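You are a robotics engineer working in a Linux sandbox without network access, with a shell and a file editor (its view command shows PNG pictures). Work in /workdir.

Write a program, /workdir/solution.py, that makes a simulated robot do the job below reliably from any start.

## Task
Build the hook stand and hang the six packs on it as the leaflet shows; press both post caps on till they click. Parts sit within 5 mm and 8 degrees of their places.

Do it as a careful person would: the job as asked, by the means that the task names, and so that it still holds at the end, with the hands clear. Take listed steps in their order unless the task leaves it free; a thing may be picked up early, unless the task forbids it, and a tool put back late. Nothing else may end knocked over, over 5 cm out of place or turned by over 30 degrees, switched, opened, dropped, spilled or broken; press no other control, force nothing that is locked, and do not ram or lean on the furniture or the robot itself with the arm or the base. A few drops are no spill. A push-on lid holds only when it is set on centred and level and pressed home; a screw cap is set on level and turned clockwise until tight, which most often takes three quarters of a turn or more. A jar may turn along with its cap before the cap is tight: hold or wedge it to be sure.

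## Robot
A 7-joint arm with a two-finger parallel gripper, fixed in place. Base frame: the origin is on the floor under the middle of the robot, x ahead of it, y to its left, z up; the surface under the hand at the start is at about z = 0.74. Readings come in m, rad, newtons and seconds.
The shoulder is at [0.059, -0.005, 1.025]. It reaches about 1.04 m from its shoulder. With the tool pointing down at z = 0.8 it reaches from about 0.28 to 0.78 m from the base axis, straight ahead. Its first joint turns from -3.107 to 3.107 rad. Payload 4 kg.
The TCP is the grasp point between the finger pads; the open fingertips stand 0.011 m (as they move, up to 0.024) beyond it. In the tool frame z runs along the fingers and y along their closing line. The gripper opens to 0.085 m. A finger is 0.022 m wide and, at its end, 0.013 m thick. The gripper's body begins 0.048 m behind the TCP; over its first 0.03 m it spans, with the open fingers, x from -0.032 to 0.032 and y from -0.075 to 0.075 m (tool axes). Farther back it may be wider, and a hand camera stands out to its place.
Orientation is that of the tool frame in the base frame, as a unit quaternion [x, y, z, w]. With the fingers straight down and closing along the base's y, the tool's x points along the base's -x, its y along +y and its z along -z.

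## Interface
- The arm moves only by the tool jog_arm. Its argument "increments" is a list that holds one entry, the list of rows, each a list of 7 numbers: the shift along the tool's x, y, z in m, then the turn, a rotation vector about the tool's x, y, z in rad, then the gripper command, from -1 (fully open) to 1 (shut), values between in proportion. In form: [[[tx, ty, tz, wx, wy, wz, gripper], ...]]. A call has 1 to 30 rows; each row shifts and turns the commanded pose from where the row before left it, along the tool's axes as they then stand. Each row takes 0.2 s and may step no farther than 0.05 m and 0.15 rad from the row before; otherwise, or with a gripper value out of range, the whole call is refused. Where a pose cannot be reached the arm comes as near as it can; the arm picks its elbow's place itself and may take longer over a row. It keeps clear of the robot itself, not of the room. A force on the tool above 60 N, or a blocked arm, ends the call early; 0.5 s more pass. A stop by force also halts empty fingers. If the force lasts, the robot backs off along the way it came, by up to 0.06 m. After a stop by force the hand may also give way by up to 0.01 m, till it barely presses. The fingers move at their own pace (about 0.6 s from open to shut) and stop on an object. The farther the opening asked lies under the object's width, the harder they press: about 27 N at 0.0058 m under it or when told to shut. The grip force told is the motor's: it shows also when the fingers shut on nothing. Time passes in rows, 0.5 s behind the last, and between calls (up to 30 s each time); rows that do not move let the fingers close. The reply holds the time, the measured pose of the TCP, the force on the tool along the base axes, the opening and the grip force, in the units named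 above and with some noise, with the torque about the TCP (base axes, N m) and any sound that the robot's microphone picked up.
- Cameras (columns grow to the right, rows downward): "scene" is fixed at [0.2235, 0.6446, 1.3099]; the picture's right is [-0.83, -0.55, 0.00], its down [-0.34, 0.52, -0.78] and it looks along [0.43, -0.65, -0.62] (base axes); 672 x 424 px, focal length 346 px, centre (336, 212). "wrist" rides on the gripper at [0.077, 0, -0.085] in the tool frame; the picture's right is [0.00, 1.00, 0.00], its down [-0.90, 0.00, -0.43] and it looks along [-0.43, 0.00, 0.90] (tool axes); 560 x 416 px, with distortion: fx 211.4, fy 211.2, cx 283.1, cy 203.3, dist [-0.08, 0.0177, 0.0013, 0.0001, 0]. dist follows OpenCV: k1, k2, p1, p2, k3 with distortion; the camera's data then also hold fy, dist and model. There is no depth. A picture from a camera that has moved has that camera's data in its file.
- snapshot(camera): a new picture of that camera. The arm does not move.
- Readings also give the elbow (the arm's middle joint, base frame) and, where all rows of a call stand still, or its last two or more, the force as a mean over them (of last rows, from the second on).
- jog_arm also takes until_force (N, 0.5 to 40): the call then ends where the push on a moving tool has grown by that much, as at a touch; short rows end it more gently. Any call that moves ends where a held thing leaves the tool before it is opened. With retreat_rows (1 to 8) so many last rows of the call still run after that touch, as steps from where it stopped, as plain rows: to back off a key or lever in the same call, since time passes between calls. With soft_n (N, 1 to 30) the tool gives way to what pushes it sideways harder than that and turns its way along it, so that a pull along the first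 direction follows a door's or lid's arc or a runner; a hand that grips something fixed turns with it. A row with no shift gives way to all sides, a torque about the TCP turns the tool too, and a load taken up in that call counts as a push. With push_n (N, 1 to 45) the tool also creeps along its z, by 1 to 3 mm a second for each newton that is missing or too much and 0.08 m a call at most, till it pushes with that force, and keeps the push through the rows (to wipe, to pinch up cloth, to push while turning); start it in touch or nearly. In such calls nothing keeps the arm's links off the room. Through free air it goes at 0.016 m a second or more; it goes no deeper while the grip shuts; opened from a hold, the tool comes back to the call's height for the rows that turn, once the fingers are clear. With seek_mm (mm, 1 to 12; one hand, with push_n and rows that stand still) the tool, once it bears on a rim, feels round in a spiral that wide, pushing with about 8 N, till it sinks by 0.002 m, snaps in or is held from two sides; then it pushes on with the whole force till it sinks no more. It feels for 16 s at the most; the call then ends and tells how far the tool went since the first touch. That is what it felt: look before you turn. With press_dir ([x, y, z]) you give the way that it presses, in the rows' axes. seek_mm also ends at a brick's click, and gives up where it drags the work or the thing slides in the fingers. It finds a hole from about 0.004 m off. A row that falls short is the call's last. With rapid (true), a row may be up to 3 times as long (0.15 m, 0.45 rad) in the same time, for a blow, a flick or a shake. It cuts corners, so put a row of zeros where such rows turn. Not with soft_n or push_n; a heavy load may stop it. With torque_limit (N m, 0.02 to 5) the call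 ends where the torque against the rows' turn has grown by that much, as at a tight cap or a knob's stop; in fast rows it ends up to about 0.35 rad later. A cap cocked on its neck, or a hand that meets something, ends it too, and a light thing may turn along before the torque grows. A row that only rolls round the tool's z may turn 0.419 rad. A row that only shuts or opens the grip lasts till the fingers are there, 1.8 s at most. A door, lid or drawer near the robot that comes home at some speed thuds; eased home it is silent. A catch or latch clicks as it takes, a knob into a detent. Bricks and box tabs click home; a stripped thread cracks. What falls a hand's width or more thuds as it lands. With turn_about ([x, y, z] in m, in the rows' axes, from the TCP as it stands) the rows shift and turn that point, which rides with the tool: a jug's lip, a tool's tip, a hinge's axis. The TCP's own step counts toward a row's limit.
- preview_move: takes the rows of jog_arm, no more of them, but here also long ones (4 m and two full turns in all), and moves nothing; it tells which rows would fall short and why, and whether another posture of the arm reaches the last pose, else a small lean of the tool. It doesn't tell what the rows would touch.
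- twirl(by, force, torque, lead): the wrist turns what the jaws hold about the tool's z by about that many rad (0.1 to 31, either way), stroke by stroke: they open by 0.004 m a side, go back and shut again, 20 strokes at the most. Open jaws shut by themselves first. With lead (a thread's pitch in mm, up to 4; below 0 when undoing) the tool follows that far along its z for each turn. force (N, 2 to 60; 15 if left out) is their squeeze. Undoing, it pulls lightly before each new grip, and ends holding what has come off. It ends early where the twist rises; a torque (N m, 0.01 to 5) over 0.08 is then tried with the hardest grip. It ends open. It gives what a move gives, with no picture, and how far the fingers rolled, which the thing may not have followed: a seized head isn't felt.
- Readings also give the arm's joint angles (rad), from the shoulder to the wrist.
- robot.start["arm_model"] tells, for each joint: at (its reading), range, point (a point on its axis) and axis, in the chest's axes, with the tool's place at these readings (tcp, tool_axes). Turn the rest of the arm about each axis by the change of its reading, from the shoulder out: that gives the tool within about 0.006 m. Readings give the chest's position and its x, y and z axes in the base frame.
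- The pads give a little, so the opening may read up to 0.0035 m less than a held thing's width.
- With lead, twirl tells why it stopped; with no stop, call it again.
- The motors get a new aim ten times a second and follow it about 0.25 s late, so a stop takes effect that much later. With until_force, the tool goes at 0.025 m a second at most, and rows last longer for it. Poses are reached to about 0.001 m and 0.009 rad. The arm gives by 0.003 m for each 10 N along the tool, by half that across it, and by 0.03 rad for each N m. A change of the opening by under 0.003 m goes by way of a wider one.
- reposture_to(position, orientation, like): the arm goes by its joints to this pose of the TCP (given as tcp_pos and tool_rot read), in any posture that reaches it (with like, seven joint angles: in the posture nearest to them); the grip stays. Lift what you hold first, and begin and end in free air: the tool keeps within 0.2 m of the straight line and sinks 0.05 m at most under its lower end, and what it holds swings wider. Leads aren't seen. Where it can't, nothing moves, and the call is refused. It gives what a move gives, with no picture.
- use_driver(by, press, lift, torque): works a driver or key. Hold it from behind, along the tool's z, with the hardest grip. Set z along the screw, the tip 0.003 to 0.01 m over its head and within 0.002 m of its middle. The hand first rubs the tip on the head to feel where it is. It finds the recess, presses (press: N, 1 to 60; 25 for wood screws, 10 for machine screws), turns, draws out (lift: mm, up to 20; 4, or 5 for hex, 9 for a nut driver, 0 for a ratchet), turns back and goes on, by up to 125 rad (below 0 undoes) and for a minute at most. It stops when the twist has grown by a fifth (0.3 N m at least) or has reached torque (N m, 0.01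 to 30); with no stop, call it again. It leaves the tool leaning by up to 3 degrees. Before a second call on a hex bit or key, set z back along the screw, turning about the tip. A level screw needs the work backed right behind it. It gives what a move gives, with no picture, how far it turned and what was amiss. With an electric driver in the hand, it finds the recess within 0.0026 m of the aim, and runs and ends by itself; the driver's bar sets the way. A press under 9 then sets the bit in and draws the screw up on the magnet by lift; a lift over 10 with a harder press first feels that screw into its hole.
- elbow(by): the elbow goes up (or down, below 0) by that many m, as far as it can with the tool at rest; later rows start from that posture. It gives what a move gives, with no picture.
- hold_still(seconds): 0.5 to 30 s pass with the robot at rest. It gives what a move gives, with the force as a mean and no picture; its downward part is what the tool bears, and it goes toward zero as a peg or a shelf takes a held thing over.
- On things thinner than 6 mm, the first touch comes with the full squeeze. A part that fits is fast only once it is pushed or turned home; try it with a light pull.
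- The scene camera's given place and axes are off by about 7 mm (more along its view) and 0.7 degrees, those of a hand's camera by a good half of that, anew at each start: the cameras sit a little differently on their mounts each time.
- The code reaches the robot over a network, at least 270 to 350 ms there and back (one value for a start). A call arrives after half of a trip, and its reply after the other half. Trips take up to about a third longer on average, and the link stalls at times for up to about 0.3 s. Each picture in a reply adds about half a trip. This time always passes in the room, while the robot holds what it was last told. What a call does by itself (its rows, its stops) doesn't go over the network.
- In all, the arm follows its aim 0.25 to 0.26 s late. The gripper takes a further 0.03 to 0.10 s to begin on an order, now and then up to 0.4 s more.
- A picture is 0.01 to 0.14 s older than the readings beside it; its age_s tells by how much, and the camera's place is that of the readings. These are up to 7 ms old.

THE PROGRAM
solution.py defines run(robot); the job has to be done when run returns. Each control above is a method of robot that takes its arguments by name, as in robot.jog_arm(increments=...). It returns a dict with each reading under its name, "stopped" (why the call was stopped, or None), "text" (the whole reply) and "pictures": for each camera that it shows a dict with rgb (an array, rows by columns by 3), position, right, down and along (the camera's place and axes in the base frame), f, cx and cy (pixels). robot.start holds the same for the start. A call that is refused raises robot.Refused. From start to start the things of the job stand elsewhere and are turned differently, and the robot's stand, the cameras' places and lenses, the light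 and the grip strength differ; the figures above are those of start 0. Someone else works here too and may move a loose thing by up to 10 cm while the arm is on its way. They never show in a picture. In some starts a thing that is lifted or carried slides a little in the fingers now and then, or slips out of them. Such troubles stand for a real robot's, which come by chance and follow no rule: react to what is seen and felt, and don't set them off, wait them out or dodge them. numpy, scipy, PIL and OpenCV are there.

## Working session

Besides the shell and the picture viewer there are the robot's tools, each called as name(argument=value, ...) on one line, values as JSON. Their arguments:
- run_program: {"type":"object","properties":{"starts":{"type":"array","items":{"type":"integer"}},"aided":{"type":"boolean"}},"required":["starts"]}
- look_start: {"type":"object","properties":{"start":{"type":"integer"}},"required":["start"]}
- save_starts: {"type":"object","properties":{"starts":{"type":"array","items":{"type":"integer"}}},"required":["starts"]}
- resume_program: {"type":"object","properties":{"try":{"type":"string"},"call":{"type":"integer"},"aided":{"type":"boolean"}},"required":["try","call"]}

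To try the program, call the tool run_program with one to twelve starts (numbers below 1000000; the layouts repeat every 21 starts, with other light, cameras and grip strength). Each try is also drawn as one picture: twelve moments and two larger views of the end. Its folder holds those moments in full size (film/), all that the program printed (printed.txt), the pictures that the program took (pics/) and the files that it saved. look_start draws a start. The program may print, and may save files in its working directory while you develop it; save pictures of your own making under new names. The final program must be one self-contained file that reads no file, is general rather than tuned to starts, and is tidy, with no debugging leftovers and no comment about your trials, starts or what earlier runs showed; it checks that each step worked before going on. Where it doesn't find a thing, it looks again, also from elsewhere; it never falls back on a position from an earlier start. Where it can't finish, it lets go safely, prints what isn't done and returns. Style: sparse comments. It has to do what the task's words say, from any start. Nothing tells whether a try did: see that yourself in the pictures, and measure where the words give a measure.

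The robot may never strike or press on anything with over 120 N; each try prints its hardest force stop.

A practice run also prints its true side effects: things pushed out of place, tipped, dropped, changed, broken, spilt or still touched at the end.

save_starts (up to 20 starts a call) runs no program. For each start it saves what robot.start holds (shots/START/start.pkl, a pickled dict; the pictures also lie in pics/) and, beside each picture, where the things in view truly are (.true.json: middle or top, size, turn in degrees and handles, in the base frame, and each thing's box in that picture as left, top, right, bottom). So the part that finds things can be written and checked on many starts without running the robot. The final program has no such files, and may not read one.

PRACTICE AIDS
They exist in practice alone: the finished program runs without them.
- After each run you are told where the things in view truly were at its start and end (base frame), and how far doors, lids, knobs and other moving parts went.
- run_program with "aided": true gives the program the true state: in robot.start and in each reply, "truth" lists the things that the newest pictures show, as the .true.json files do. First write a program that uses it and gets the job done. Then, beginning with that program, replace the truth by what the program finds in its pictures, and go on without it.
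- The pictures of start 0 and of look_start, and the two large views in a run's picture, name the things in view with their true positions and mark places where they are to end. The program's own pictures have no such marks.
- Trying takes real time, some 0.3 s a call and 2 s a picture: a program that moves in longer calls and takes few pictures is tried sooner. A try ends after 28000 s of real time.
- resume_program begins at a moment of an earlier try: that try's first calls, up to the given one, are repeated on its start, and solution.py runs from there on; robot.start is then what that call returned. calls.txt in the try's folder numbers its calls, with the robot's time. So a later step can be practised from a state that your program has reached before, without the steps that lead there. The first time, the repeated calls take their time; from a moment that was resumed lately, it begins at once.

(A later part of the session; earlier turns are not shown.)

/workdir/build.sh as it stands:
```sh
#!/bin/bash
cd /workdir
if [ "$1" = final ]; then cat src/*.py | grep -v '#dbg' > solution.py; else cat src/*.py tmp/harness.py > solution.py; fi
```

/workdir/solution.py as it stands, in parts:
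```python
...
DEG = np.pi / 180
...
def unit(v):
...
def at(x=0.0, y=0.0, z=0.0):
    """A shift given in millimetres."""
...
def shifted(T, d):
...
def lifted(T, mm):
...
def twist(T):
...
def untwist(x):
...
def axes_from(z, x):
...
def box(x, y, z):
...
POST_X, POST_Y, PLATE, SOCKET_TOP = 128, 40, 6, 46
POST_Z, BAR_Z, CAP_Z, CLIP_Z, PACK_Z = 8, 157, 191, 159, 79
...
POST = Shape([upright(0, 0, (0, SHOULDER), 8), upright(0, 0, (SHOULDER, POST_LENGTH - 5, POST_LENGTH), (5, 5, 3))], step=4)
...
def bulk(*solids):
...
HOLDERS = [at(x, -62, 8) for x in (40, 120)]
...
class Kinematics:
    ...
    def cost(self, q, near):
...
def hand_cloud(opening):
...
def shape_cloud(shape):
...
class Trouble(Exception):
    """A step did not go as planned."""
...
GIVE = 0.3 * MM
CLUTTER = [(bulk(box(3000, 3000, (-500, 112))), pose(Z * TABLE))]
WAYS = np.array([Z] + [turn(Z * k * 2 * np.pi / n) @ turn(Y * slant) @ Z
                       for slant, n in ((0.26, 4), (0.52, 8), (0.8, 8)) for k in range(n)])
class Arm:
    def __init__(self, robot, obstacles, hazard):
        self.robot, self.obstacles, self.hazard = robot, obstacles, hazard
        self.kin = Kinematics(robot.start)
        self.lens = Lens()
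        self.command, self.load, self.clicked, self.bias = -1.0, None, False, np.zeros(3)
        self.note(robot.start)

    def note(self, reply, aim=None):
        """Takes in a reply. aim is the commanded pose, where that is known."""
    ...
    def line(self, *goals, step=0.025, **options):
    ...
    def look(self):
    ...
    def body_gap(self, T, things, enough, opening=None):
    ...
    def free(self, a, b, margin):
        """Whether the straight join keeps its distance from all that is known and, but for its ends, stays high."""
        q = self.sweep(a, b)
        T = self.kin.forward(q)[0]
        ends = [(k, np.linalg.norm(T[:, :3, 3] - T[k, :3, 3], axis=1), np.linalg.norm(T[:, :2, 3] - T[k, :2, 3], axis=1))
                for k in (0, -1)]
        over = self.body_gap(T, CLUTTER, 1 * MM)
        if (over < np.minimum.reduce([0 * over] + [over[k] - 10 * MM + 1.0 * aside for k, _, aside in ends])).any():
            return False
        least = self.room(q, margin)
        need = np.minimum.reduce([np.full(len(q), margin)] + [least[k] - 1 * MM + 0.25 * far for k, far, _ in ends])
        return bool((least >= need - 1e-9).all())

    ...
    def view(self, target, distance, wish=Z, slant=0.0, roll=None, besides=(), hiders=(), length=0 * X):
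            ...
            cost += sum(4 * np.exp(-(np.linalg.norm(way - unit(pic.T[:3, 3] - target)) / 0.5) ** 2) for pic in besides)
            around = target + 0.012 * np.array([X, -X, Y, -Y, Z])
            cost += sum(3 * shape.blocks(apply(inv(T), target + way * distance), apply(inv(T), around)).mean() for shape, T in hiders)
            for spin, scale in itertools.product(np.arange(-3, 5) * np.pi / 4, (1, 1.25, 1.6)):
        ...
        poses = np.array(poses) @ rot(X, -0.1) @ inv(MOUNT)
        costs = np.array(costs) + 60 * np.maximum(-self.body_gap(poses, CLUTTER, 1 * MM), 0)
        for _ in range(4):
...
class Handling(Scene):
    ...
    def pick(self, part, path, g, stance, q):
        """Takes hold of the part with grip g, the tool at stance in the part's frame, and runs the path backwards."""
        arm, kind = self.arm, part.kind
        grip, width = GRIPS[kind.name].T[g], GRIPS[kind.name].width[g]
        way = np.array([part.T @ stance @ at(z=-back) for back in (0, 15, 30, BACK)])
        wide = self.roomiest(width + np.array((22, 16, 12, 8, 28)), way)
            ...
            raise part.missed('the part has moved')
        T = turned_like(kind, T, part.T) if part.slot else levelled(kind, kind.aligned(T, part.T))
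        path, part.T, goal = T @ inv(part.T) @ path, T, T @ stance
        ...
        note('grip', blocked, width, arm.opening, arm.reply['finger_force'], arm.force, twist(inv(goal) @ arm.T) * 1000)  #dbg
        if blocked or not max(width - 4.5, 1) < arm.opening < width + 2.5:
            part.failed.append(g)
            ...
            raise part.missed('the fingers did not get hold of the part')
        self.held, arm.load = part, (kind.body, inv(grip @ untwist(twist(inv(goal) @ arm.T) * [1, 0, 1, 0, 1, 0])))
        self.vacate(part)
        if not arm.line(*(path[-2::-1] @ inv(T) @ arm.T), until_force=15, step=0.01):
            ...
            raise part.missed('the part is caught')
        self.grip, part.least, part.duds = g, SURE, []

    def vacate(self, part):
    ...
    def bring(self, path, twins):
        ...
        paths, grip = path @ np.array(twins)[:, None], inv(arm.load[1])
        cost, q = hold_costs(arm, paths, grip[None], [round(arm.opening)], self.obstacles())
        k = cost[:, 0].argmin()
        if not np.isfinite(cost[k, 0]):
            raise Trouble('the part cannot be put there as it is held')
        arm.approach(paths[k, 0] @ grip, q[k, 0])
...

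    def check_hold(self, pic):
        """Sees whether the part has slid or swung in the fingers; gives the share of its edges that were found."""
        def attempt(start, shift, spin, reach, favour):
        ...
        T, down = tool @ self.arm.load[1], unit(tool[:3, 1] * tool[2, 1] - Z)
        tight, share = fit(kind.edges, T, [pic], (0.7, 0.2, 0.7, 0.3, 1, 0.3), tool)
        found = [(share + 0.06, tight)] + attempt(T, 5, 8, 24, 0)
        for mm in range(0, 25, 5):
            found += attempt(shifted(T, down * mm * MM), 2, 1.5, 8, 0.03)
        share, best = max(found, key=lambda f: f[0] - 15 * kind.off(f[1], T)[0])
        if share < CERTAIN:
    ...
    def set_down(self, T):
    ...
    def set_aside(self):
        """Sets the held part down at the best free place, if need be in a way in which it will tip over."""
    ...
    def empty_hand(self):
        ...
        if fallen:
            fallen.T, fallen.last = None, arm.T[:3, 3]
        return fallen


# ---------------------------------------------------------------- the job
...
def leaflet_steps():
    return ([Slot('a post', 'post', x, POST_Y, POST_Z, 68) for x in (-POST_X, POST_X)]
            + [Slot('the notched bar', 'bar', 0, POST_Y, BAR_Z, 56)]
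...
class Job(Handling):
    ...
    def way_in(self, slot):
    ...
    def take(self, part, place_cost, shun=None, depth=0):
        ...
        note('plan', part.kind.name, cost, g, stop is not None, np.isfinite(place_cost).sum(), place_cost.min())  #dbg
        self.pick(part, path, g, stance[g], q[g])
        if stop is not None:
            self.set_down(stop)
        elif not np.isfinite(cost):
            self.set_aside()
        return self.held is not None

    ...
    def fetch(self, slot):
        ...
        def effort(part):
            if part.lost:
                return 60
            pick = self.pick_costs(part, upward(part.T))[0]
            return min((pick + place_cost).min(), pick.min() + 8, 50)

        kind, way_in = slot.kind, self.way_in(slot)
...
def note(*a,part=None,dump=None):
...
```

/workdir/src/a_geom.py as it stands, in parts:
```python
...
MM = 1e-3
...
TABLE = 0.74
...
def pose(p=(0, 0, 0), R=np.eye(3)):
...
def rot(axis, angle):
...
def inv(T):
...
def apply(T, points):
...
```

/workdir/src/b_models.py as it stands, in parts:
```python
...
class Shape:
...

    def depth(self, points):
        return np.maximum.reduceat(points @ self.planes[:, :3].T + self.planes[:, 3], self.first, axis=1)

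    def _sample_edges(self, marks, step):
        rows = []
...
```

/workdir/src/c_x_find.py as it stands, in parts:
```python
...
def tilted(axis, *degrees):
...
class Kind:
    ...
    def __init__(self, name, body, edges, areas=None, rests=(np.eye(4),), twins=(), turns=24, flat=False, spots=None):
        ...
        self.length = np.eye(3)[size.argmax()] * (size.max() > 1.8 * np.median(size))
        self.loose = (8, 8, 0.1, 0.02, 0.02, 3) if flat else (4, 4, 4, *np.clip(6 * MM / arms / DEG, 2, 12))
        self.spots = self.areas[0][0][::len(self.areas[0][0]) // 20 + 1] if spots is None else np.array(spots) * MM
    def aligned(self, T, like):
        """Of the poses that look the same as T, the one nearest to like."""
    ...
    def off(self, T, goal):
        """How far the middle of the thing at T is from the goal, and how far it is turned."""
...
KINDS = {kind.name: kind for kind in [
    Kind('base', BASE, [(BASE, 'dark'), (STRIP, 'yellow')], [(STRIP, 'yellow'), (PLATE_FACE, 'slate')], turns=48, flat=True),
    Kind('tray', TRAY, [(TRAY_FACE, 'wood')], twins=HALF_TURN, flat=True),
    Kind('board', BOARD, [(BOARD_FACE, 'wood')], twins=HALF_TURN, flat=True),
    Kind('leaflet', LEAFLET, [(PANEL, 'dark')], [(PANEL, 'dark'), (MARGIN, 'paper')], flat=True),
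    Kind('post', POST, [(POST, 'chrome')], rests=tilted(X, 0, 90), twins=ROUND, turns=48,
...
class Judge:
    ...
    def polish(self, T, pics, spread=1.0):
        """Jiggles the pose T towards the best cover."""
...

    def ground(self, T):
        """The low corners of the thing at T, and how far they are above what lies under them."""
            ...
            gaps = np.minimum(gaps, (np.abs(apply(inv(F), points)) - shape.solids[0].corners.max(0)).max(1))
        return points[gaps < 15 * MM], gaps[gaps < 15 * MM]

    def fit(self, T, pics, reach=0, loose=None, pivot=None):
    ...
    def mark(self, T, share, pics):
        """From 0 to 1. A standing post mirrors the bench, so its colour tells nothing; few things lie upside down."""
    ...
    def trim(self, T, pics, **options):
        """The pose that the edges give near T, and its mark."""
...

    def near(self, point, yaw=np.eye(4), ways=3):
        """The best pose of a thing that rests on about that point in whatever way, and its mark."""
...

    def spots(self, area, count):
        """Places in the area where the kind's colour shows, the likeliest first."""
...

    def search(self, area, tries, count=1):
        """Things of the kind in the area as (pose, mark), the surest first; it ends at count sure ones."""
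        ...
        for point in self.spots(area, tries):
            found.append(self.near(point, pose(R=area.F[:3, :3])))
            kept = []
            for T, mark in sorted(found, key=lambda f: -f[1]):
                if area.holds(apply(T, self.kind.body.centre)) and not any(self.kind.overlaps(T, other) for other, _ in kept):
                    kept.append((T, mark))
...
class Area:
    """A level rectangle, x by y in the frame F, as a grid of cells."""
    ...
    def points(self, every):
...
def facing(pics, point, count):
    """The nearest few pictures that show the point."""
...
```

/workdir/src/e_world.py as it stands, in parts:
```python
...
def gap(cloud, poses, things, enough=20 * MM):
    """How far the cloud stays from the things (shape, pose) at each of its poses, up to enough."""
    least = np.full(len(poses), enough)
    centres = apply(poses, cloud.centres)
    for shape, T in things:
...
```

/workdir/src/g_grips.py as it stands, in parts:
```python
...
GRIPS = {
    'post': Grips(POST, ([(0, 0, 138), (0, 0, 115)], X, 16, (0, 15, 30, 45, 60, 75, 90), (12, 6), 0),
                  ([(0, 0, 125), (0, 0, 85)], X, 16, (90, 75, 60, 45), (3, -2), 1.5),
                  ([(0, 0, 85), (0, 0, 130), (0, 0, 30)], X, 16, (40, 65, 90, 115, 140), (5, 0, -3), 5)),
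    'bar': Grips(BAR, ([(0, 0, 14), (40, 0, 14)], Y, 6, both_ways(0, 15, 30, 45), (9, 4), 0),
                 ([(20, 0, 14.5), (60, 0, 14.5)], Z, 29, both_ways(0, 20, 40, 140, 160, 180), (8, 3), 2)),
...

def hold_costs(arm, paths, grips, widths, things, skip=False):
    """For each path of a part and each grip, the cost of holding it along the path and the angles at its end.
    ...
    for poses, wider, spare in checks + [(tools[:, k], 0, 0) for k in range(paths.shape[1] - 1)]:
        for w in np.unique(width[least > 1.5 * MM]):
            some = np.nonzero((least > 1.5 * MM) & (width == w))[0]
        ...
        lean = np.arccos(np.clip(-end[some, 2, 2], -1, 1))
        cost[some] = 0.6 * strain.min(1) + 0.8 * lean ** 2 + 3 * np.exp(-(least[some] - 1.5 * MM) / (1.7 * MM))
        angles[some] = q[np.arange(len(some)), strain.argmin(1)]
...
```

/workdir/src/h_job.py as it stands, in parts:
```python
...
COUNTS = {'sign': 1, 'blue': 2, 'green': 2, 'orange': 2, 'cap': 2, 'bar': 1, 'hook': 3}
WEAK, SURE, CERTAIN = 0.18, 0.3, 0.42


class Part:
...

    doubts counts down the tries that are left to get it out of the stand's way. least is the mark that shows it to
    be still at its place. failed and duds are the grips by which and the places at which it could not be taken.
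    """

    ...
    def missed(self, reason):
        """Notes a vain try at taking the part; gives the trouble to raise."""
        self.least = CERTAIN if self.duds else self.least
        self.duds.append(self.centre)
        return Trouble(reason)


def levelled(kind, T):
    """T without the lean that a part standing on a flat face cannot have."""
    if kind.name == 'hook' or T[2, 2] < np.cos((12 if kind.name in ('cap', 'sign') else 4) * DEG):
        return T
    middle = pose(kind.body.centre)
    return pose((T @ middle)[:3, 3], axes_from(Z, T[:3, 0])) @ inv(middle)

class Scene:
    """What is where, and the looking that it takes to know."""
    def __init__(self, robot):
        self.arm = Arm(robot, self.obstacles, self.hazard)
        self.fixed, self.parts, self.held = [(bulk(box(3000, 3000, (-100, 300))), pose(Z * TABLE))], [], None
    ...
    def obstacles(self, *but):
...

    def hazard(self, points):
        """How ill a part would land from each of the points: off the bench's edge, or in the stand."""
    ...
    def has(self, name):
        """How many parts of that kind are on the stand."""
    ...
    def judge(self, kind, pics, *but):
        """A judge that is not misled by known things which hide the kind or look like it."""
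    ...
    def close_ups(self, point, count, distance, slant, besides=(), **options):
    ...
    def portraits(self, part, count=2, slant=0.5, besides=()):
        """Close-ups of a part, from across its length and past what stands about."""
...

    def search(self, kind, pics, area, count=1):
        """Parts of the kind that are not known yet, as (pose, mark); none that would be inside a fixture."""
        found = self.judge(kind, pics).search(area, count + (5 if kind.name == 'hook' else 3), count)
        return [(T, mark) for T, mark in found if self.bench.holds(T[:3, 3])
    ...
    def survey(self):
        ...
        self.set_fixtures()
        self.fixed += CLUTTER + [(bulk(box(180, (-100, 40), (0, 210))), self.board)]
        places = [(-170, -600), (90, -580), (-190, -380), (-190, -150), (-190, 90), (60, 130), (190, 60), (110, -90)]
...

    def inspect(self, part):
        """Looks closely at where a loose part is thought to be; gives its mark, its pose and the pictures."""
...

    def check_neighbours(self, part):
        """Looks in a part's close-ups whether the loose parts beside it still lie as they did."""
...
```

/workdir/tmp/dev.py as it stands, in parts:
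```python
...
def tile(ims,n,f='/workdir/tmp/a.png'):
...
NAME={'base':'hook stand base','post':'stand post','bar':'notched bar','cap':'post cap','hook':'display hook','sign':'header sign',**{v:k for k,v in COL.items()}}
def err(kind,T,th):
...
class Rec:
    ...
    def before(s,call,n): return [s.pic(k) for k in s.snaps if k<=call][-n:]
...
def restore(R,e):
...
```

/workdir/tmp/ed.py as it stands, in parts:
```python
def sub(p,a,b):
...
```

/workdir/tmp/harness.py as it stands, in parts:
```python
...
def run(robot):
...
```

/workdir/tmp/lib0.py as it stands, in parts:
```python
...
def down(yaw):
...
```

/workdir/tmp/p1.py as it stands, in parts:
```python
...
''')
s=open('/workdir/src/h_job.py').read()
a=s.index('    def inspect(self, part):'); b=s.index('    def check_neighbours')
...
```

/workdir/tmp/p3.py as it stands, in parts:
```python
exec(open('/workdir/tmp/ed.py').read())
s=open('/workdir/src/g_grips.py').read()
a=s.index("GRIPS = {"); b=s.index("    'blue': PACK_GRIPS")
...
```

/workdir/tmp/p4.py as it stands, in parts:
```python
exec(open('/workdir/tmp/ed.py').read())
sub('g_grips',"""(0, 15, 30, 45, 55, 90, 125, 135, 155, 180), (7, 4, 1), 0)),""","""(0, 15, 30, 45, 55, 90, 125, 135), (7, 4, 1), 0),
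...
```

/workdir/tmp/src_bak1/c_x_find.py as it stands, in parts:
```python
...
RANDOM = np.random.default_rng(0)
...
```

View /workdir/tmp/a.png

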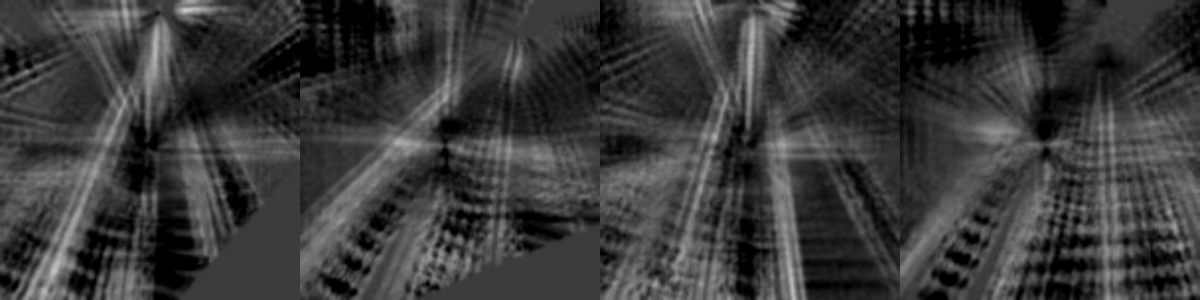

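```bash
cd /workdir && cat tmp/ed.py && cat > tmp/e1.py <<'E'
exec(open('tmp/ed.py').read())
sub('a_geom','''    def depth(self, points):
''','''    def depth(self, points):
        if len(points) > 6000:
            return np.concatenate([self.depth(some) for some in np.array_split(points, len(points) // 3000)])
''') if 'def depth' in open('src/a_geom.py').read() else sub('b_models','''    def depth(self, points):
''','''    def depth(self, points):
        if len(points) > 6000:
            return np.concatenate([self.depth(some) for some in np.array_split(points, len(points) // 3000)])
''')
sub('e_world','''    least = np.full(len(poses), enough)
''','''    if len(poses) > 1000:
        return np.concatenate([gap(cloud, some, things, enough) for some in np.array_split(poses, len(poses) // 500)])
    least = np.full(len(poses), enough)
''')
s=open('src/c_x_find.py').read()
a=s.index('    def near(self, point'); b=s.index('    def spots(self')
s=s[:a]+'''    def refine(self, poses, pics):
        """The best pose that rough ones lead to, and its mark."""
        kind, middle = self.kind, pose(self.kind.body.centre)
        poses = np.array([self.polish(T, pics) for T in poses])
        cover = self.cover(poses, pics)
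        found = max((self.trim(T, pics) for T in poses[cover >= cover.max() - 0.12][:3]), key=lambda f: f[1])
        others = found[0] @ pose(np.outer([0, *range(-78, 79, 6)] if kind.length.any() else [0], kind.length) * MM)
        if len(kind.twins) > 2:
            others = np.r_[others, others @ middle @ rot(X, np.pi) @ inv(middle)]
        k = np.argmax([self.fit(T, pics)[1] for T in others] if kind.name == 'post' else self.cover(others, pics))
        k = 1 if kind.name == 'cap' else k
        return max(found, self.trim(others[k], pics), key=lambda f: f[1]) if k else found

    def near(self, point, yaw=np.eye(4), ways=3):
        """The best pose of a thing that rests on about that point in one of its usual ways, and its mark."""
        pics = facing(self.pics, point + Z * 0.02, 5)
        if not pics:
            return pose(point), 0.0
        poses, rests = self.kind.resting
        shifts = np.r_[[0 * X], rot(Z, np.arange(6) * np.pi / 3)[:, :3, 0], 2 * rot(Z, np.arange(6) * np.pi / 3 + 0.5)[:, :3, 0]]
        shifts = shifts[:max(1, 2000 // len(poses))] * 0.16 * self.kind.body.radius
        poses = pose((shifts + point)[:, None]) @ yaw @ poses
        poses, rests = poses.reshape(-1, 4, 4), np.tile(rests, len(shifts))
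        cover = self.cover(poses, pics)
        if cover.max() < -0.25:
            return poses[0], 0.0
        order = np.argsort(-cover)
        firsts = order[np.sort(np.unique(rests[order], return_index=True)[1])[:ways]]
        return self.refine(poses[firsts[cover[firsts] >= cover.max() - 0.25]], pics)

    def propped(self, point):
        """Like near, for a thing that leans on others in any way."""
        pics, body = facing(self.pics, point + Z * 0.02, 4), self.kind.body
        if not pics:
            return pose(point), 0.0
        poses = pose(R=Rotation.random(3000, RANDOM).as_matrix()) @ pose(-body.centre)
        x = RANDOM.normal(size=(len(poses), 3)) * 0.3 * body.radius
        x[:, 2] = np.abs(x[:, 2]) / 3 - apply(poses, body.corners)[..., 2].min(1)
        poses = pose(point + x) @ poses
        poses = np.array([self.polish(T, pics, 2) for T in poses[np.argsort(-self.cover(poses, pics))[:8]]])
        return self.refine(poses[np.argsort(-self.cover(poses, pics))[:3]], pics)

'''+s[b:]
open('src/c_x_find.py','w').write(s)
E
python3 tmp/e1.py; grep -n "def depth" -A4 src/*.py; cat > tmp/t75.py <<'E'
exec(open('tmp/dev.py').read())
# leaning / odd poses in the records
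for d in sorted(glob.glob('runs/01[2456]_start*')):
    try: R=pickle.loads(b''.join(open(f,'rb').read() for f in sorted(glob.glob(d+'/rec*.p[ak]*'))))
    except Exception as e: continue
    seen={}
    for k,(n,kw,r) in enumerate(R['calls']):
        if n!='snapshot': continue
        for t in r.get('truth') or []:
            if t['name'] in NAME.values() and (12<t['tilt']<78 or t['tilt']>104) and k>62:
                seen.setdefault((t['name'][:9],t['tilt']//3*3,tuple((np.array(t['centre'])*100).round().astype(int).tolist())),[]).append(k+1)
    o=[(a,v[0],len(v)) for a,v in seen.items() if len(v)>=3 and v[0]>90 and a[2][2]>70 and not(a[0][:3] in('rim','dra','cam') and a[1]<28)]
    if o: print(d[5:],o[:5])
E
export OMP_NUM_THREADS=1 OPENBLAS_NUM_THREADS=1; python3 tmp/t75.py | cut -c1-330
```

```text
def sub(p,a,b):
    p='/workdir/src/'+p+'.py' if '/' not in p else p
    s=open(p).read(); assert s.count(a)==1,(p,a,s.count(a)); open(p,'w').write(s.replace(a,b))
src/b_models.py:58:    def depth(self, points):
src/b_models.py-59-        if len(points) > 6000:
src/b_models.py-60-            return np.concatenate([self.depth(some) for some in np.array_split(points, len(points) // 3000)])
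src/b_models.py-61-        return np.maximum.reduceat(points @ self.planes[:, :3].T + self.planes[:, 3], self.first, axis=1)
src/b_models.py-62-
015_start118 [(('display h', 174, (25, 30, 73)), 401, 597)]
016_start106 [(('notched b', 30, (47, -3, 77)), 154, 7), (('header si', 48, (59, -4, 81)), 1099, 95), (('header si', 24, (57, -4, 79)), 1435, 13)]
016_start109 [(('rim block', 48, (42, 62, 78)), 278, 449)]
016_start118 [(('rim block', 36, (45, 63, 79)), 229, 14)]
```

```bash
cd /workdir && export OMP_NUM_THREADS=1 OPENBLAS_NUM_THREADS=1 && cat > tmp/t76.py <<'E'
exec(open('tmp/dev.py').read())
def test(run,name,ks):
    R=Rec(run); kind=KINDS[name]
    for k in ks:
        pics=R.before(k,2); e=[e for e in R.events if e['call']<=k and e['parts']][-1]; j=restore(R,e)
        ts=[t for p in pics for t in p.truth if t['name']==NAME[name] and 12<t['tilt']<78]
        if not ts: print(k,'not in view'); continue
        t=ts[0]; c=np.array(t['centre'])
        J=j.judge(kind,pics,*[p for p in j.parts if p.kind is kind and not p.slot]); area=Area(pose([*c[:2],TABLE]),(-.2,.24),(-.24,.2))
        out=[]
        for pt in J.spots(area,3):
            t0=time.time(); a=J.near(pt); t1=time.time(); b=J.propped(pt); t2=time.time()
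            out.append(f"d{np.linalg.norm((pt-c)[:2])*1000:.0f} near {a[1]:.2f} {err(kind,a[0],[t])[:16]} prop {b[1]:.2f} {err(kind,b[0],[t])[:20]}")
        print(run[4:],name,k,' | '.join(out[:2]),f'{t1-t0:.1f} {t2-t1:.1f}')
test('016_start106','sign',[1102,1108,1114,1120,1393,1399,1411,1419,1440,1450])
test('016_start106','bar',[157,164])
test('016_start109','blue',[281,300,340])
test('016_start118','blue',[232,240,260])
E
python3 tmp/t76.py
```

```text
start106 sign 1102 d75 near 0.09 FALSE[632   2 75 prop 0.22 9,14,29 t131/48 | d188 near 0.07 FALSE[696  33 75 prop 0.11 FALSE[673  35 793] 0.1 0.2
start106 sign 1108 d14 near 0.09 -17,-3,-17 t4/48 prop 0.41 5,7,37 t135/48 | d235 near 0.00 FALSE[ 810 -112  prop 0.00 FALSE[ 810 -112  788 0.0 0.0
start106 sign 1114 d24 near 0.17 19,6,-14 t20/48 prop 0.59 FALSE[613 -13 841] | d123 near 0.06 FALSE[664  13 79 prop 0.14 FALSE[638 -12 813] 0.2 0.3
start106 sign 1120 d150 near 0.33 FALSE[649  91 76 prop 0.30 FALSE[642  65 778] | d154 near 0.38 FALSE[656  91 75 prop 0.26 FALSE[638  84 778] 0.2 0.4
start106 sign 1393 d75 near 0.07 FALSE[629   1 75 prop 0.37 -4,-5,8 t57/48 | d188 near 0.06 FALSE[701  38 75 prop 0.35 FALSE[676  48 812] 0.1 0.1
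start106 sign 1399 d14 near 0.10 -17,-3,-18 t4/48 prop 0.57 1,-1,-0 t49/48 | d231 near 0.00 FALSE[810 -97 78 prop 0.00 FALSE[810 -97 788] 0.0 0.0
start106 sign 1411 d150 near 0.35 FALSE[653  95 76 prop 0.25 FALSE[640  78 777] | d154 near 0.34 FALSE[649  89 76 prop 0.25 FALSE[606  43 816] 0.2 0.5
start106 sign 1419 d247 near 0.44 FALSE[ 637 -314  prop 0.38 FALSE[ 596 -290  818 | d57 near 0.14 -20,11,-17 t31/4 prop 0.19 -20,0,5 t41/48 0.1 0.4
start106 sign 1440 d9 near 0.25 2,2,-28 t92/24 prop 0.42 1,-0,1 t131/24 | d141 near 0.05 FALSE[487  15 79 prop 0.09 FALSE[535  23 830] 0.1 0.3
start106 sign 1450 d8 near 0.71 1,-0,-1 t24/24 prop 0.35 -10,15,19 t157/24 | d258 near 0.00 FALSE[ 717 -256  prop 0.00 FALSE[ 717 -256  788 0.1 0.3
start106 bar 157 d1 near 0.32 2,-2,-9 t90/32 prop 0.28 FALSE[453 -60 858] | d257 near 0.05 FALSE[696  37 76 prop 0.14 FALSE[665   0 810] 0.0 0.4
start106 bar 164 d13 near 0.64 0,-1,-1 t29/32 prop 0.44 1,-1,-1 t148/32 | d215 near 0.10 FALSE[250  14 79 prop 0.13 FALSE[342  -9 846] 0.1 0.1
start109 blue 281 d61 near 0.00 FALSE[378 672 78 prop 0.00 FALSE[378 672 789] | d22 near 0.00 13,18,9 t0/49 prop 0.00 13,18,9 t0/49 0.0 0.0
start109 blue 300 d12 near 0.75 1,0,-0 t49/49 prop 0.75 2,0,-0 t49/49 | d181 near 0.00 FALSE[393 804 78 prop 0.00 FALSE[393 804 789] 0.1 0.2
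start109 blue 340 d214 near 0.00 FALSE[630 630 78 prop 0.00 FALSE[630 630 789] | d214 near 0.00 FALSE[621 564 78 prop 0.00 FALSE[621 564 789] 0.0 0.0
start118 blue 232 d34 near 0.79 1,-0,0 t13/13 prop 0.37 20,13,-12 t95/13 | d69 near 0.12 FALSE[475 633 75 prop 0.19 35,4,-16 t71/13 0.0 0.0
start118 blue 240 d267 near 0.00 FALSE[272 432 78 prop 0.00 FALSE[272 432 789] | d265 near 0.00 FALSE[272 435 78 prop 0.00 FALSE[272 435 789] 0.0 0.0
start118 blue 260 d267 near 0.00 FALSE[272 432 78 prop 0.00 FALSE[272 432 789] | d265 near 0.00 FALSE[272 435 78 prop 0.00 FALSE[272 435 789] 0.0 0.0
```

```bash
cd /workdir && cat > tmp/e2.py <<'E'
exec(open('tmp/ed.py').read())
s=open('src/c_x_find.py').read()
a=s.index('    def refine(self'); b=s.index('    def near(self')
s=s[:a]+'''    def refine(self, poses, pics):
        """The best pose that rough ones lead to, and its mark. It is also tried shifted lengthwise and end for end."""
        kind = self.kind
        poses = np.array([self.polish(T, pics) for T in poses])
        cover = self.cover(poses, pics)
        found = [max((self.trim(T, pics) for T in poses[cover >= cover.max() - 0.12]), key=lambda f: f[1])]
        for flip in kind.flips:
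            slides = found[0][0] @ flip @ pose(np.outer([0, *range(-78, 79, 6)], kind.length) * MM)
            k = np.argmax([self.fit(T, pics)[1] for T in slides] if kind.name == 'post' else self.cover(slides, pics))
            if k or flip is not kind.flips[0]:
                found.append(self.trim(slides[k], pics))
        return max(found, key=lambda f: f[1])

'''+s[b:]
open('src/c_x_find.py','w').write(s)
sub('c_x_find','''        self.loose = (8,''','''        middle = pose(edges[0][0].centre)
        self.flips = [np.eye(4)] + [middle @ rot(X, np.pi) @ inv(middle)] * (name in ('post', 'bar', 'cap', 'sign'))
        self.loose = (8,''')
sub('c_x_find','''    def search(self, area, tries, count=1):''','''    def search(self, area, tries, count=1, fallen=False):''')
sub('c_x_find','''            found.append(self.near(point, pose(R=area.F[:3, :3])))
''','''            found.append(self.near(point, pose(R=area.F[:3, :3])))
            if fallen and found[-1][1] < 0.5:
                found.append(self.propped(point))
''')
sub('c_x_find','''        return points[gaps < 15 * MM], gaps[gaps < 15 * MM]''','''        return points[gaps < within], gaps[gaps < within]''')
sub('c_x_find','''    def ground(self, T):''','''    def ground(self, T, within=15 * MM):''')

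# scene
sub('h_job','''    doubts counts down the tries that are left to get it out of the stand's way. least is the mark that shows it to
    be still at its place. failed and duds are the grips by which and the places at which it could not be taken.
''','''    doubts counts down the tries that are left to get it out of the stand's way. least is the mark that shows it to
    be still at its place. failed and duds are the grips by which and the places at which it could not be taken.
''')
sub('h_job','''        self.least = CERTAIN if self.duds else self.least
        self.duds.append(self.centre)
        return Trouble(reason)
''','''        self.duds.append(self.centre)
        return Trouble(reason)

    def worth(self, mark, T):
        """A sighting's mark, less what speaks against its place."""
        centre = apply(T, self.kind.body.centre)
        doubts = sum(np.linalg.norm(centre - dud) < 0.04 for dud in self.duds)
        return mark * 0.75 ** (doubts * (mark < 0.6)) if mark > WEAK else 0
''')
sub('h_job','''        self.arm = Arm(robot, self.obstacles, self.hazard)''','''        self.arm = Arm(robot, self.obstacles, self.clutter, self.hazard)''')
sub('h_job','''    def hazard(self, points):''','''    def clutter(self):
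        """Up to where things may stand that are not known."""
        return [(TALL if any(part.lost and part.kind.name == 'post' for part in self.parts) else LOW, pose(Z * TABLE))]

    def hazard(self, points):''')
sub('h_job','''WEAK, SURE, CERTAIN = 0.18, 0.3, 0.42
''','''WEAK, SURE, CERTAIN = 0.18, 0.3, 0.42
LOW, TALL = (bulk(box(3000, 3000, (-500, top))) for top in (112, 215))
''')
sub('h_job','''self.fixed += CLUTTER + [(bulk''','''self.fixed += [(LOW, pose(Z * TABLE)), (bulk''')
sub('f_arm','''CLUTTER = [(bulk(box(3000, 3000, (-500, 112))), pose(Z * TABLE))]
''','')
sub('f_arm','''obstacles, hazard):
        self.robot, self.obstacles, self.hazard = robot, obstacles, hazard''','''obstacles, clutter, hazard):
        self.robot, self.obstacles, self.clutter, self.hazard = robot, obstacles, clutter, hazard''')
sub('f_arm','self.body_gap(T, CLUTTER, 1 * MM)','self.body_gap(T, self.clutter(), 1 * MM)')
sub('f_arm','self.body_gap(poses, CLUTTER, 1 * MM)','self.body_gap(poses, self.clutter(), 1 * MM)')
s=open('src/h_job.py').read()
a=s.index('def levelled('); b=s.index('class Scene')
s=s[:a]+s[b:]
a=s.index('    def inspect(self'); b=s.index('    def check_neighbours')
s=s[:a]+'''    def settled(self, part, T):
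        """T without a lean that the part cannot have. A post's edges tell little of its height, so it is let down."""
        kind, middle = part.kind, pose(part.kind.body.centre)
        if kind.name != 'hook' and T[2, 2] > np.cos((12 if kind.name in ('cap', 'sign') else 4) * DEG):
            T = pose((T @ middle)[:3, 3], axes_from(Z, T[:3, 0])) @ inv(middle)
        if kind.name != 'post':
            return T
        if T[2, 2] > 0.9:
            return shifted(T, -Z * self.judge(kind, []).ground(T, 1)[1].min())
        pivot, pitches = pose(apply(T, Z * 0.08)), tilted(unit(np.cross(T[:3, 2], Z)), 0, 1, -1, 2, -2, 3, -3)
        poses = np.array([lifted(pivot @ pitch @ inv(pivot) @ T, mm) for mm in range(-10, 1) for pitch in pitches])
        k = np.argmax(gap(shape_cloud(POST), poses, self.obstacles(part), 1 * MM) > -0.7 * MM)
        return poses[k] if k >= len(pitches) else T

    def inspect(self, part):
        """Looks closely at where a loose part is thought to be; gives its mark, its pose and the pictures."""
        kind, low = part.kind, apply(part.T, part.kind.body.corners)[:, 2].min()
        foot = np.r_[apply(part.T, kind.body.centre)[:2], low if low > TABLE + 0.06 else TABLE]
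        pics = self.portraits(part)
        judge = self.judge(kind, pics, part)
        found = [judge.trim(part.T, pics)]
        if kind.name != 'post' or found[0][1] < SURE or part.T[2, 2] < 0.9:
            found.append(judge.near(foot))
            if part.lost and max(mark for _, mark in found) < 0.6:
                found += [judge.refine([part.T], pics), judge.propped(foot)]
        T, mark = max(found, key=lambda f: f[1])
        note('inspect', kind.name, *[f[1] for f in found], part=(part, self.settled(part, T)))  #dbg
        return mark, self.settled(part, T), pics

    def berths(self, part):
        """The free holders and sockets near a lost post: it may have dropped into one, where it is hard to make out."""
        places = [self.board @ T for T in HOLDERS] + [self.stand @ at(x, POST_Y, POST_Z) for x in (-POST_X, POST_X)]
        taken = [other.centre for other in self.parts if other.kind is part.kind and not other.lost]
        return [T for T in places if part.kind.name == 'post' and np.linalg.norm((T[:3, 3] - part.last)[:2]) < 0.07
                and all(np.linalg.norm(apply(T, POST.centre) - centre) > 0.02 for centre in taken)]

    def candidates(self, part):
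        """Poses that look like a lost part: round its last place, on top of the stand and all over the bench."""
        yield from self.berths(part)
        below, aloft, pics = np.r_[part.last[:2], TABLE], apply(self.stand, Z * 0.17), []
        places = [apply(self.tray @ at(x, y), 0 * X) for x in (-170, 20, 200) for y in range(150, -760, -220)]
        places = [aloft] * self.has('bar') + sorted(places, key=lambda p: np.linalg.norm(p - below))
        for place, slant in [(below, 0.3), (below, 0.75)] + [(place, 0.3) for place in places]:
            pics = pics[-4:] + self.close_ups(place, 2, 0.3, slant, pics[-2:], hiders=self.obstacles(part))
            for T, mark in self.search(part.kind, pics, Area(pose(place), (-0.22, 0.22), (-0.22, 0.22)), fallen=True)[:3]:
                note('candidate', part.kind.name, mark, T[:3, 3], part=(part, T))  #dbg
                if mark > WEAK:
                    yield T

    def locate(self, part):
        """Makes sure where a loose part is. A faint likeness is taken only when nothing better turns up."""
        found = [] if part.lost else [self.inspect(part)]
        if part.lost or part.worth(*found[0][:2]) < part.least:
            part.last, part.doubts, old = part.centre, 6 * (part.kind.name != 'post'), part.T
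            for part.T in self.candidates(part):
                found.append(self.inspect(part))
                part.T = old
                if part.worth(*found[-1][:2]) > CERTAIN:
                    break
        found = [f for f in found if part.worth(*f[:2])]
        if not found:
            raise Trouble(f'a {part.kind.name} part is nowhere to be seen')
        mark, part.T, part.pics = max(found, key=lambda f: part.worth(*f[:2]))
        part.last, part.least = None, min(SURE, 0.7 * part.worth(mark, part.T))

'''+s[b:]
open('src/h_job.py','w').write(s)
sub('h_job','''    def search(self, kind, pics, area, count=1):''','''    def search(self, kind, pics, area, count=1, fallen=False):''')
sub('h_job','''count + (5 if kind.name == 'hook' else 3), count)''','''count + (5 if kind.name == 'hook' else 3), count, fallen)''')

# handling
sub('i_work','''levelled(kind, kind.aligned(T, part.T))''','''self.settled(part, kind.aligned(T, part.T))''')
sub('i_work','''        """Takes hold of the part with grip g, the tool at stance in the part's frame, and runs the path backwards."""''','''        """Takes hold of the part with grip g, the tool at stance in the part's frame, and runs the path backwards.

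        Says whether the part sits in the fingers as the grip has it; a hand that comes askew may fail to turn it.
        """''')
sub('i_work','''        if blocked or not max(width - 4.5, 1) < arm.opening < width + 2.5:''','''        square, askew = arm.opening < width + 2.5, kind.off(goal @ inv(grip), T)[1] > 0.1
        if blocked or arm.opening < max(width - 4.5, 1) or not (square or askew and arm.opening < width + 12):''')
sub('i_work','''        self.held, arm.load = part, (kind.body, inv(grip @ untwist(twist(inv(goal) @ arm.T) * [1, 0, 1, 0, 1, 0])))
''','''        hold = grip @ untwist(twist(inv(goal) @ arm.T) * [1, 0, 1, 0, 1, 0]) if square else inv(T) @ arm.T
        self.held, self.grip, arm.load = part, g, (kind.body, inv(hold))
''')
sub('i_work','''        self.grip, part.least, part.duds = g, SURE, []
''','''        part.least, part.duds = SURE, []
        if self.slipped():
            self.check_hold(arm.look())
            arm.line(lifted(arm.T, 35), until_force=10)
        return square

    def slipped(self):
        """Whether the fingers have come to hold a thinner piece of the part."""
        return self.arm.opening < GRIPS[self.held.kind.name].width[self.grip] - 4.5
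''')
sub('i_work','''        tight, share = fit(kind.edges, T, [pic], (0.7, 0.2, 0.7, 0.3, 1, 0.3), tool)
        found = [(share + 0.06, tight)] + attempt(T, 5, 8, 24, 0)
        for mm in range(0, 25, 5):
            found += attempt(shifted(T, down * mm * MM), 2, 1.5, 8, 0.03)
''','''        slides = shifted(T, np.outer(range(0, 70, 5), down) * MM)
        if self.slipped():
            room = gap(hand_cloud(self.arm.opening + 4), inv(slides) @ tool, [(kind.body, np.eye(4))])
            slides = slides[np.argmax(room > -0.5 * MM):]
        T = slides[0]
        tight, share = fit(kind.edges, T, [pic], (0.7, 0.2, 0.7, 0.3, 1, 0.3), tool)
        found = [(share + 0.06, tight)] + attempt(T, 5, 8, 24, 0)
        for start in slides[:5]:
            found += attempt(start, 2, 1.5, 8, 0.03)
''')
sub('i_work','''        self.pick(part, path, g, stance[g], q[g])
        if stop is not None:
            self.set_down(stop)
        elif not np.isfinite(cost):
            self.set_aside()
''','''        if not self.pick(part, path, g, stance[g], q[g]) or not np.isfinite(cost):
            self.set_aside()
        elif stop is not None:
            self.set_down(stop)
''')
sub('i_work','''[round(arm.opening)], self.obstacles())
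        k = cost[:, 0].argmin()
        if not np.isfinite(cost[k, 0]):
            raise Trouble('the part cannot''','''[round(arm.opening)], self.obstacles(), need=0.3 * MM)
        k = cost[:, 0].argmin()
        if not np.isfinite(cost[k, 0]):
            raise Trouble('the part cannot''')
s=open('src/g_grips.py').read()
a=s.index('def hold_costs'); s=s[:a]+s[a:].replace('skip=False):','skip=False, need=1.5 * MM):').replace('least > 1.5 * MM','least > need').replace('least[some] - 1.5 * MM','least[some] - need')
open('src/g_grips.py','w').write(s)
sub('i_work','''POST_Z, 68)''','''POST_Z, 90)''')
sub('i_work','''            if part.lost:
                return 60
''','''            if part.lost:
                return 60
            if kind.name == 'post':
                return np.linalg.norm(part.centre - way_in[-1, :3, 3])
''')
sub('i_work','''            fallen.T, fallen.last = None, arm.T[:3, 3]
''','''            fallen.T, fallen.last = None, arm.T[:3, 3]
            with contextlib.suppress(Trouble):
                arm.line(lifted(arm.T, 60 * (fallen.kind.name == 'post')), until_force=8)
''')
E
python3 tmp/e2.py && ./build.sh && python3 tmp/lint.py solution.py | head; export OMP_NUM_THREADS=1 OPENBLAS_NUM_THREADS=1; python3 tmp/t76.py | head -12
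```

```text
undefined []
unknown attrs ['SystemRandom', 'add', 'all', 'any', 'append', 'argmax', 'argmin', 'as_matrix', 'as_quat', 'as_rotvec', 'astype', 'cache_clear', 'copy', 'default_rng', 'discard', 'dump', 'dumps', 'equations', 'flush', 'format_exc', 'get', 'getrusage', 'hold_still', 'index', 'items', 'jog_arm', 'join', 'max', 'mean', 'min', 'multivariate_normal', 'ndim', 'neighbors', 'norm', 'normal', 'outer', 'print_exc', 'process_time', 'random', 'ravel', 'reduce', 'reduceat', 'replace', 'reposture_to', 'reshape', 'round', 'ru_maxrss', 'shape', 'simplices', 'snapshot', 'split', 'sum', 'time', 'tolist', 'uniform', 'values', 'var', 'write']
unused ['__getattr__', '_']
unused attrs ['__getattr__']
start106 sign 1102 d75 near 0.09 FALSE[632   2 75 prop 0.24 9,11,31 t134/48 | d188 near 0.07 FALSE[697  33 75 prop 0.15 FALSE[612  -5 807] 0.2 0.3
start106 sign 1108 d14 near 0.10 FALSE[564 -44 84 prop 0.55 1,-2,0 t49/48 | d235 near 0.00 FALSE[ 810 -112  prop 0.00 FALSE[ 810 -112  788 0.0 0.0
start106 sign 1114 d24 near 0.03 FALSE[628 -30 76 prop 0.75 1,-1,0 t49/48 | d123 near 0.07 FALSE[664  14 79 prop 0.12 29,26,-0 t142/48 0.3 0.4
start106 sign 1120 d150 near 0.37 FALSE[656  94 75 prop 0.28 FALSE[641  88 774] | d154 near 0.41 FALSE[659 112 75 prop 0.31 FALSE[641  74 777] 0.3 0.5
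start106 sign 1393 d75 near 0.08 FALSE[632  -3 75 prop 0.07 FALSE[602   0 826] | d188 near 0.05 FALSE[706  33 75 prop 0.63 FALSE[664  34 815] 0.1 0.3
start106 sign 1399 d14 near 0.10 -16,-2,-17 t3/48 prop 0.51 -11,3,7 t45/48 | d231 near 0.00 FALSE[810 -97 78 prop 0.00 FALSE[810 -97 788] 0.0 0.0
start106 sign 1411 d150 near 0.35 FALSE[652  95 76 prop 0.25 FALSE[637  83 778] | d154 near 0.34 FALSE[649  89 76 prop 0.16 FALSE[598  54 801] 0.2 0.5
start106 sign 1419 d247 near 0.45 FALSE[ 637 -310  prop 0.39 FALSE[ 602 -302  813 | d57 near 0.09 FALSE[537 -24 79 prop 0.13 FALSE[551  -1 806] 0.2 0.3
start106 sign 1440 d9 near 0.26 2,2,-27 t94/24 prop 0.36 3,0,3 t117/24 | d141 near 0.07 FALSE[490  16 79 prop 0.07 FALSE[470 -21 768] 0.1 0.4
start106 sign 1450 d8 near 0.40 -3,-1,7 t9/24 prop 0.37 -9,15,20 t158/24 | d258 near 0.00 FALSE[ 717 -256  prop 0.00 FALSE[ 717 -256  788 0.2 0.4
start106 bar 157 d1 near 0.31 -6,-7,-5 t90/32 prop 0.32 -4,-5,-2 t101/32 | d257 near 0.05 FALSE[697  38 76 prop 0.10 FALSE[602 -28 855] 0.0 0.4
start106 bar 164 d13 near 0.64 0,-1,-1 t29/32 prop 0.68 0,-1,-0 t32/32 | d215 near 0.12 FALSE[240  13 79 prop 0.10 FALSE[309  -3 819] 0.1 0.2
```

```bash
cd /workdir && cat > tmp/e3.py <<'E'
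exec(open('tmp/ed.py').read())
s=open('src/c_x_find.py').read()
a=s.index('    def propped(self'); b=s.index('    def spots(self')
s=s[:a]+'''    def propped(self, point, props):
        """Like near, for a thing that leans in any way on the props (shape, pose)."""
        def best(poses, count, sunk):
            poses = poses[np.argsort(-self.cover(poses, pics))[:20 * count]]
            return poses[np.argsort(gap(shape_cloud(body), poses, props) < -sunk, kind='stable')[:count]]

        pics, body = facing(self.pics, point + Z * 0.02, 4), self.kind.body
        if not pics:
            return pose(point), 0.0
        poses = pose(R=Rotation.random(4000, RANDOM).as_matrix()) @ pose(-body.centre)
        x = RANDOM.normal(size=(len(poses), 3)) * 0.3 * body.radius
        x[:, 2] = np.abs(x[:, 2]) / 3 - apply(poses, body.corners)[..., 2].min(1)
        poses = np.array([self.polish(T, pics, 2) for T in best(pose(point + x) @ poses, 12, 8 * MM)])
        T, mark = self.refine(best(poses, 4, 8 * MM), pics)
        return T, mark * (1 if gap(shape_cloud(body), T[None], props)[0] > -4 * MM else 0.5)

'''+s[b:]
open('src/c_x_find.py','w').write(s)
sub('c_x_find','count=1, fallen=False):','count=1, props=()):')
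sub('c_x_find','''            if fallen and found[-1][1] < 0.5:
                found.append(self.propped(point))''','''            if props and found[-1][1] < 0.5:
                found.append(self.propped(point, props))''')
sub('h_job','count=1, fallen=False):','count=1, props=()):')
sub('h_job','count, fallen)','count, props)')
sub('h_job','judge.propped(foot)','judge.propped(foot, self.obstacles(part))')
sub('h_job','''            for T, mark in self.search(part.kind, pics, Area(pose(place), (-0.22, 0.22), (-0.22, 0.22)), fallen=True)[:3]:''','''            area = Area(pose(place), (-0.22, 0.22), (-0.22, 0.22))
            for T, mark in self.search(part.kind, pics, area, 1, self.obstacles(part))[:3]:''')
sub('h_job','''            for part.T in self.candidates(part):
                found.append''','''            for T in self.candidates(part):
                part.T = T
                found.append''')
E
python3 tmp/e3.py; sed -i 's/b=J.propped(pt)/b=J.propped(pt,j.obstacles(*[p for p in j.parts if p.kind is kind and not p.slot]))/' tmp/t76.py;  export OMP_NUM_THREADS=1 OPENBLAS_NUM_THREADS=1; python3 tmp/t76.py | head -12
```

```text
start106 sign 1102 d75 near 0.09 FALSE[632   2 75 prop 0.24 9,11,31 t134/48 | d188 near 0.06 FALSE[704  29 75 prop 0.05 FALSE[637  14 798] 0.1 0.3
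start106 sign 1108 d14 near 0.09 -17,-3,-17 t4/48 prop 0.54 -1,-3,0 t49/48 | d235 near 0.00 FALSE[ 810 -112  prop 0.00 FALSE[ 810 -112  788 0.0 0.0
start106 sign 1114 d24 near 0.09 20,15,-15 t3/48 prop 0.69 1,-2,0 t49/48 | d123 near 0.06 FALSE[665  14 79 prop 0.64 1,-1,0 t48/48 0.2 0.7
start106 sign 1120 d150 near 0.34 FALSE[651  92 76 prop 0.31 FALSE[644  80 772] | d154 near 0.35 FALSE[654  96 75 prop 0.28 FALSE[643  84 772] 0.3 0.7
start106 sign 1393 d75 near 0.08 FALSE[632   0 74 prop 0.38 1,-3,-0 t51/48 | d188 near 0.06 FALSE[708  30 74 prop 0.12 FALSE[656  21 818] 0.1 0.3
start106 sign 1399 d14 near 0.09 -15,-2,-17 t3/48 prop 0.38 10,9,32 t135/48 | d231 near 0.00 FALSE[810 -97 78 prop 0.00 FALSE[810 -97 788] 0.0 0.0
start106 sign 1411 d150 near 0.38 FALSE[654  96 75 prop 0.25 FALSE[633  69 786] | d154 near 0.31 FALSE[650  88 76 prop 0.27 FALSE[640  77 777] 0.3 0.8
start106 sign 1419 d247 near 0.46 FALSE[ 638 -312  prop 0.27 FALSE[ 601 -321  806 | d57 near 0.07 8,20,-15 t22/48 prop 0.66 -1,-3,1 t49/48 0.2 0.5
start106 sign 1440 d9 near 0.25 1,2,-29 t92/24 prop 0.18 1,-0,-3 t53/24 | d141 near 0.05 FALSE[492  29 84 prop 0.04 FALSE[463 -43 808] 0.2 0.5
start106 sign 1450 d8 near 0.37 -13,-3,5 t11/24 prop 0.09 -13,20,13 t143/24 | d258 near 0.00 FALSE[ 717 -256  prop 0.00 FALSE[ 717 -256  788 0.1 0.5
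start106 bar 157 d1 near 0.32 -5,-6,-6 t90/32 prop 0.26 FALSE[464 -45 826] | d257 near 0.11 FALSE[696  33 77 prop 0.13 FALSE[656  -3 857] 0.0 0.7
start106 bar 164 d13 near 0.64 0,-1,-1 t29/32 prop 0.18 FALSE[ 513 -111  909 | d215 near 0.11 FALSE[239  18 79 prop 0.20 FALSE[419   4 878] 0.2 0.3
```

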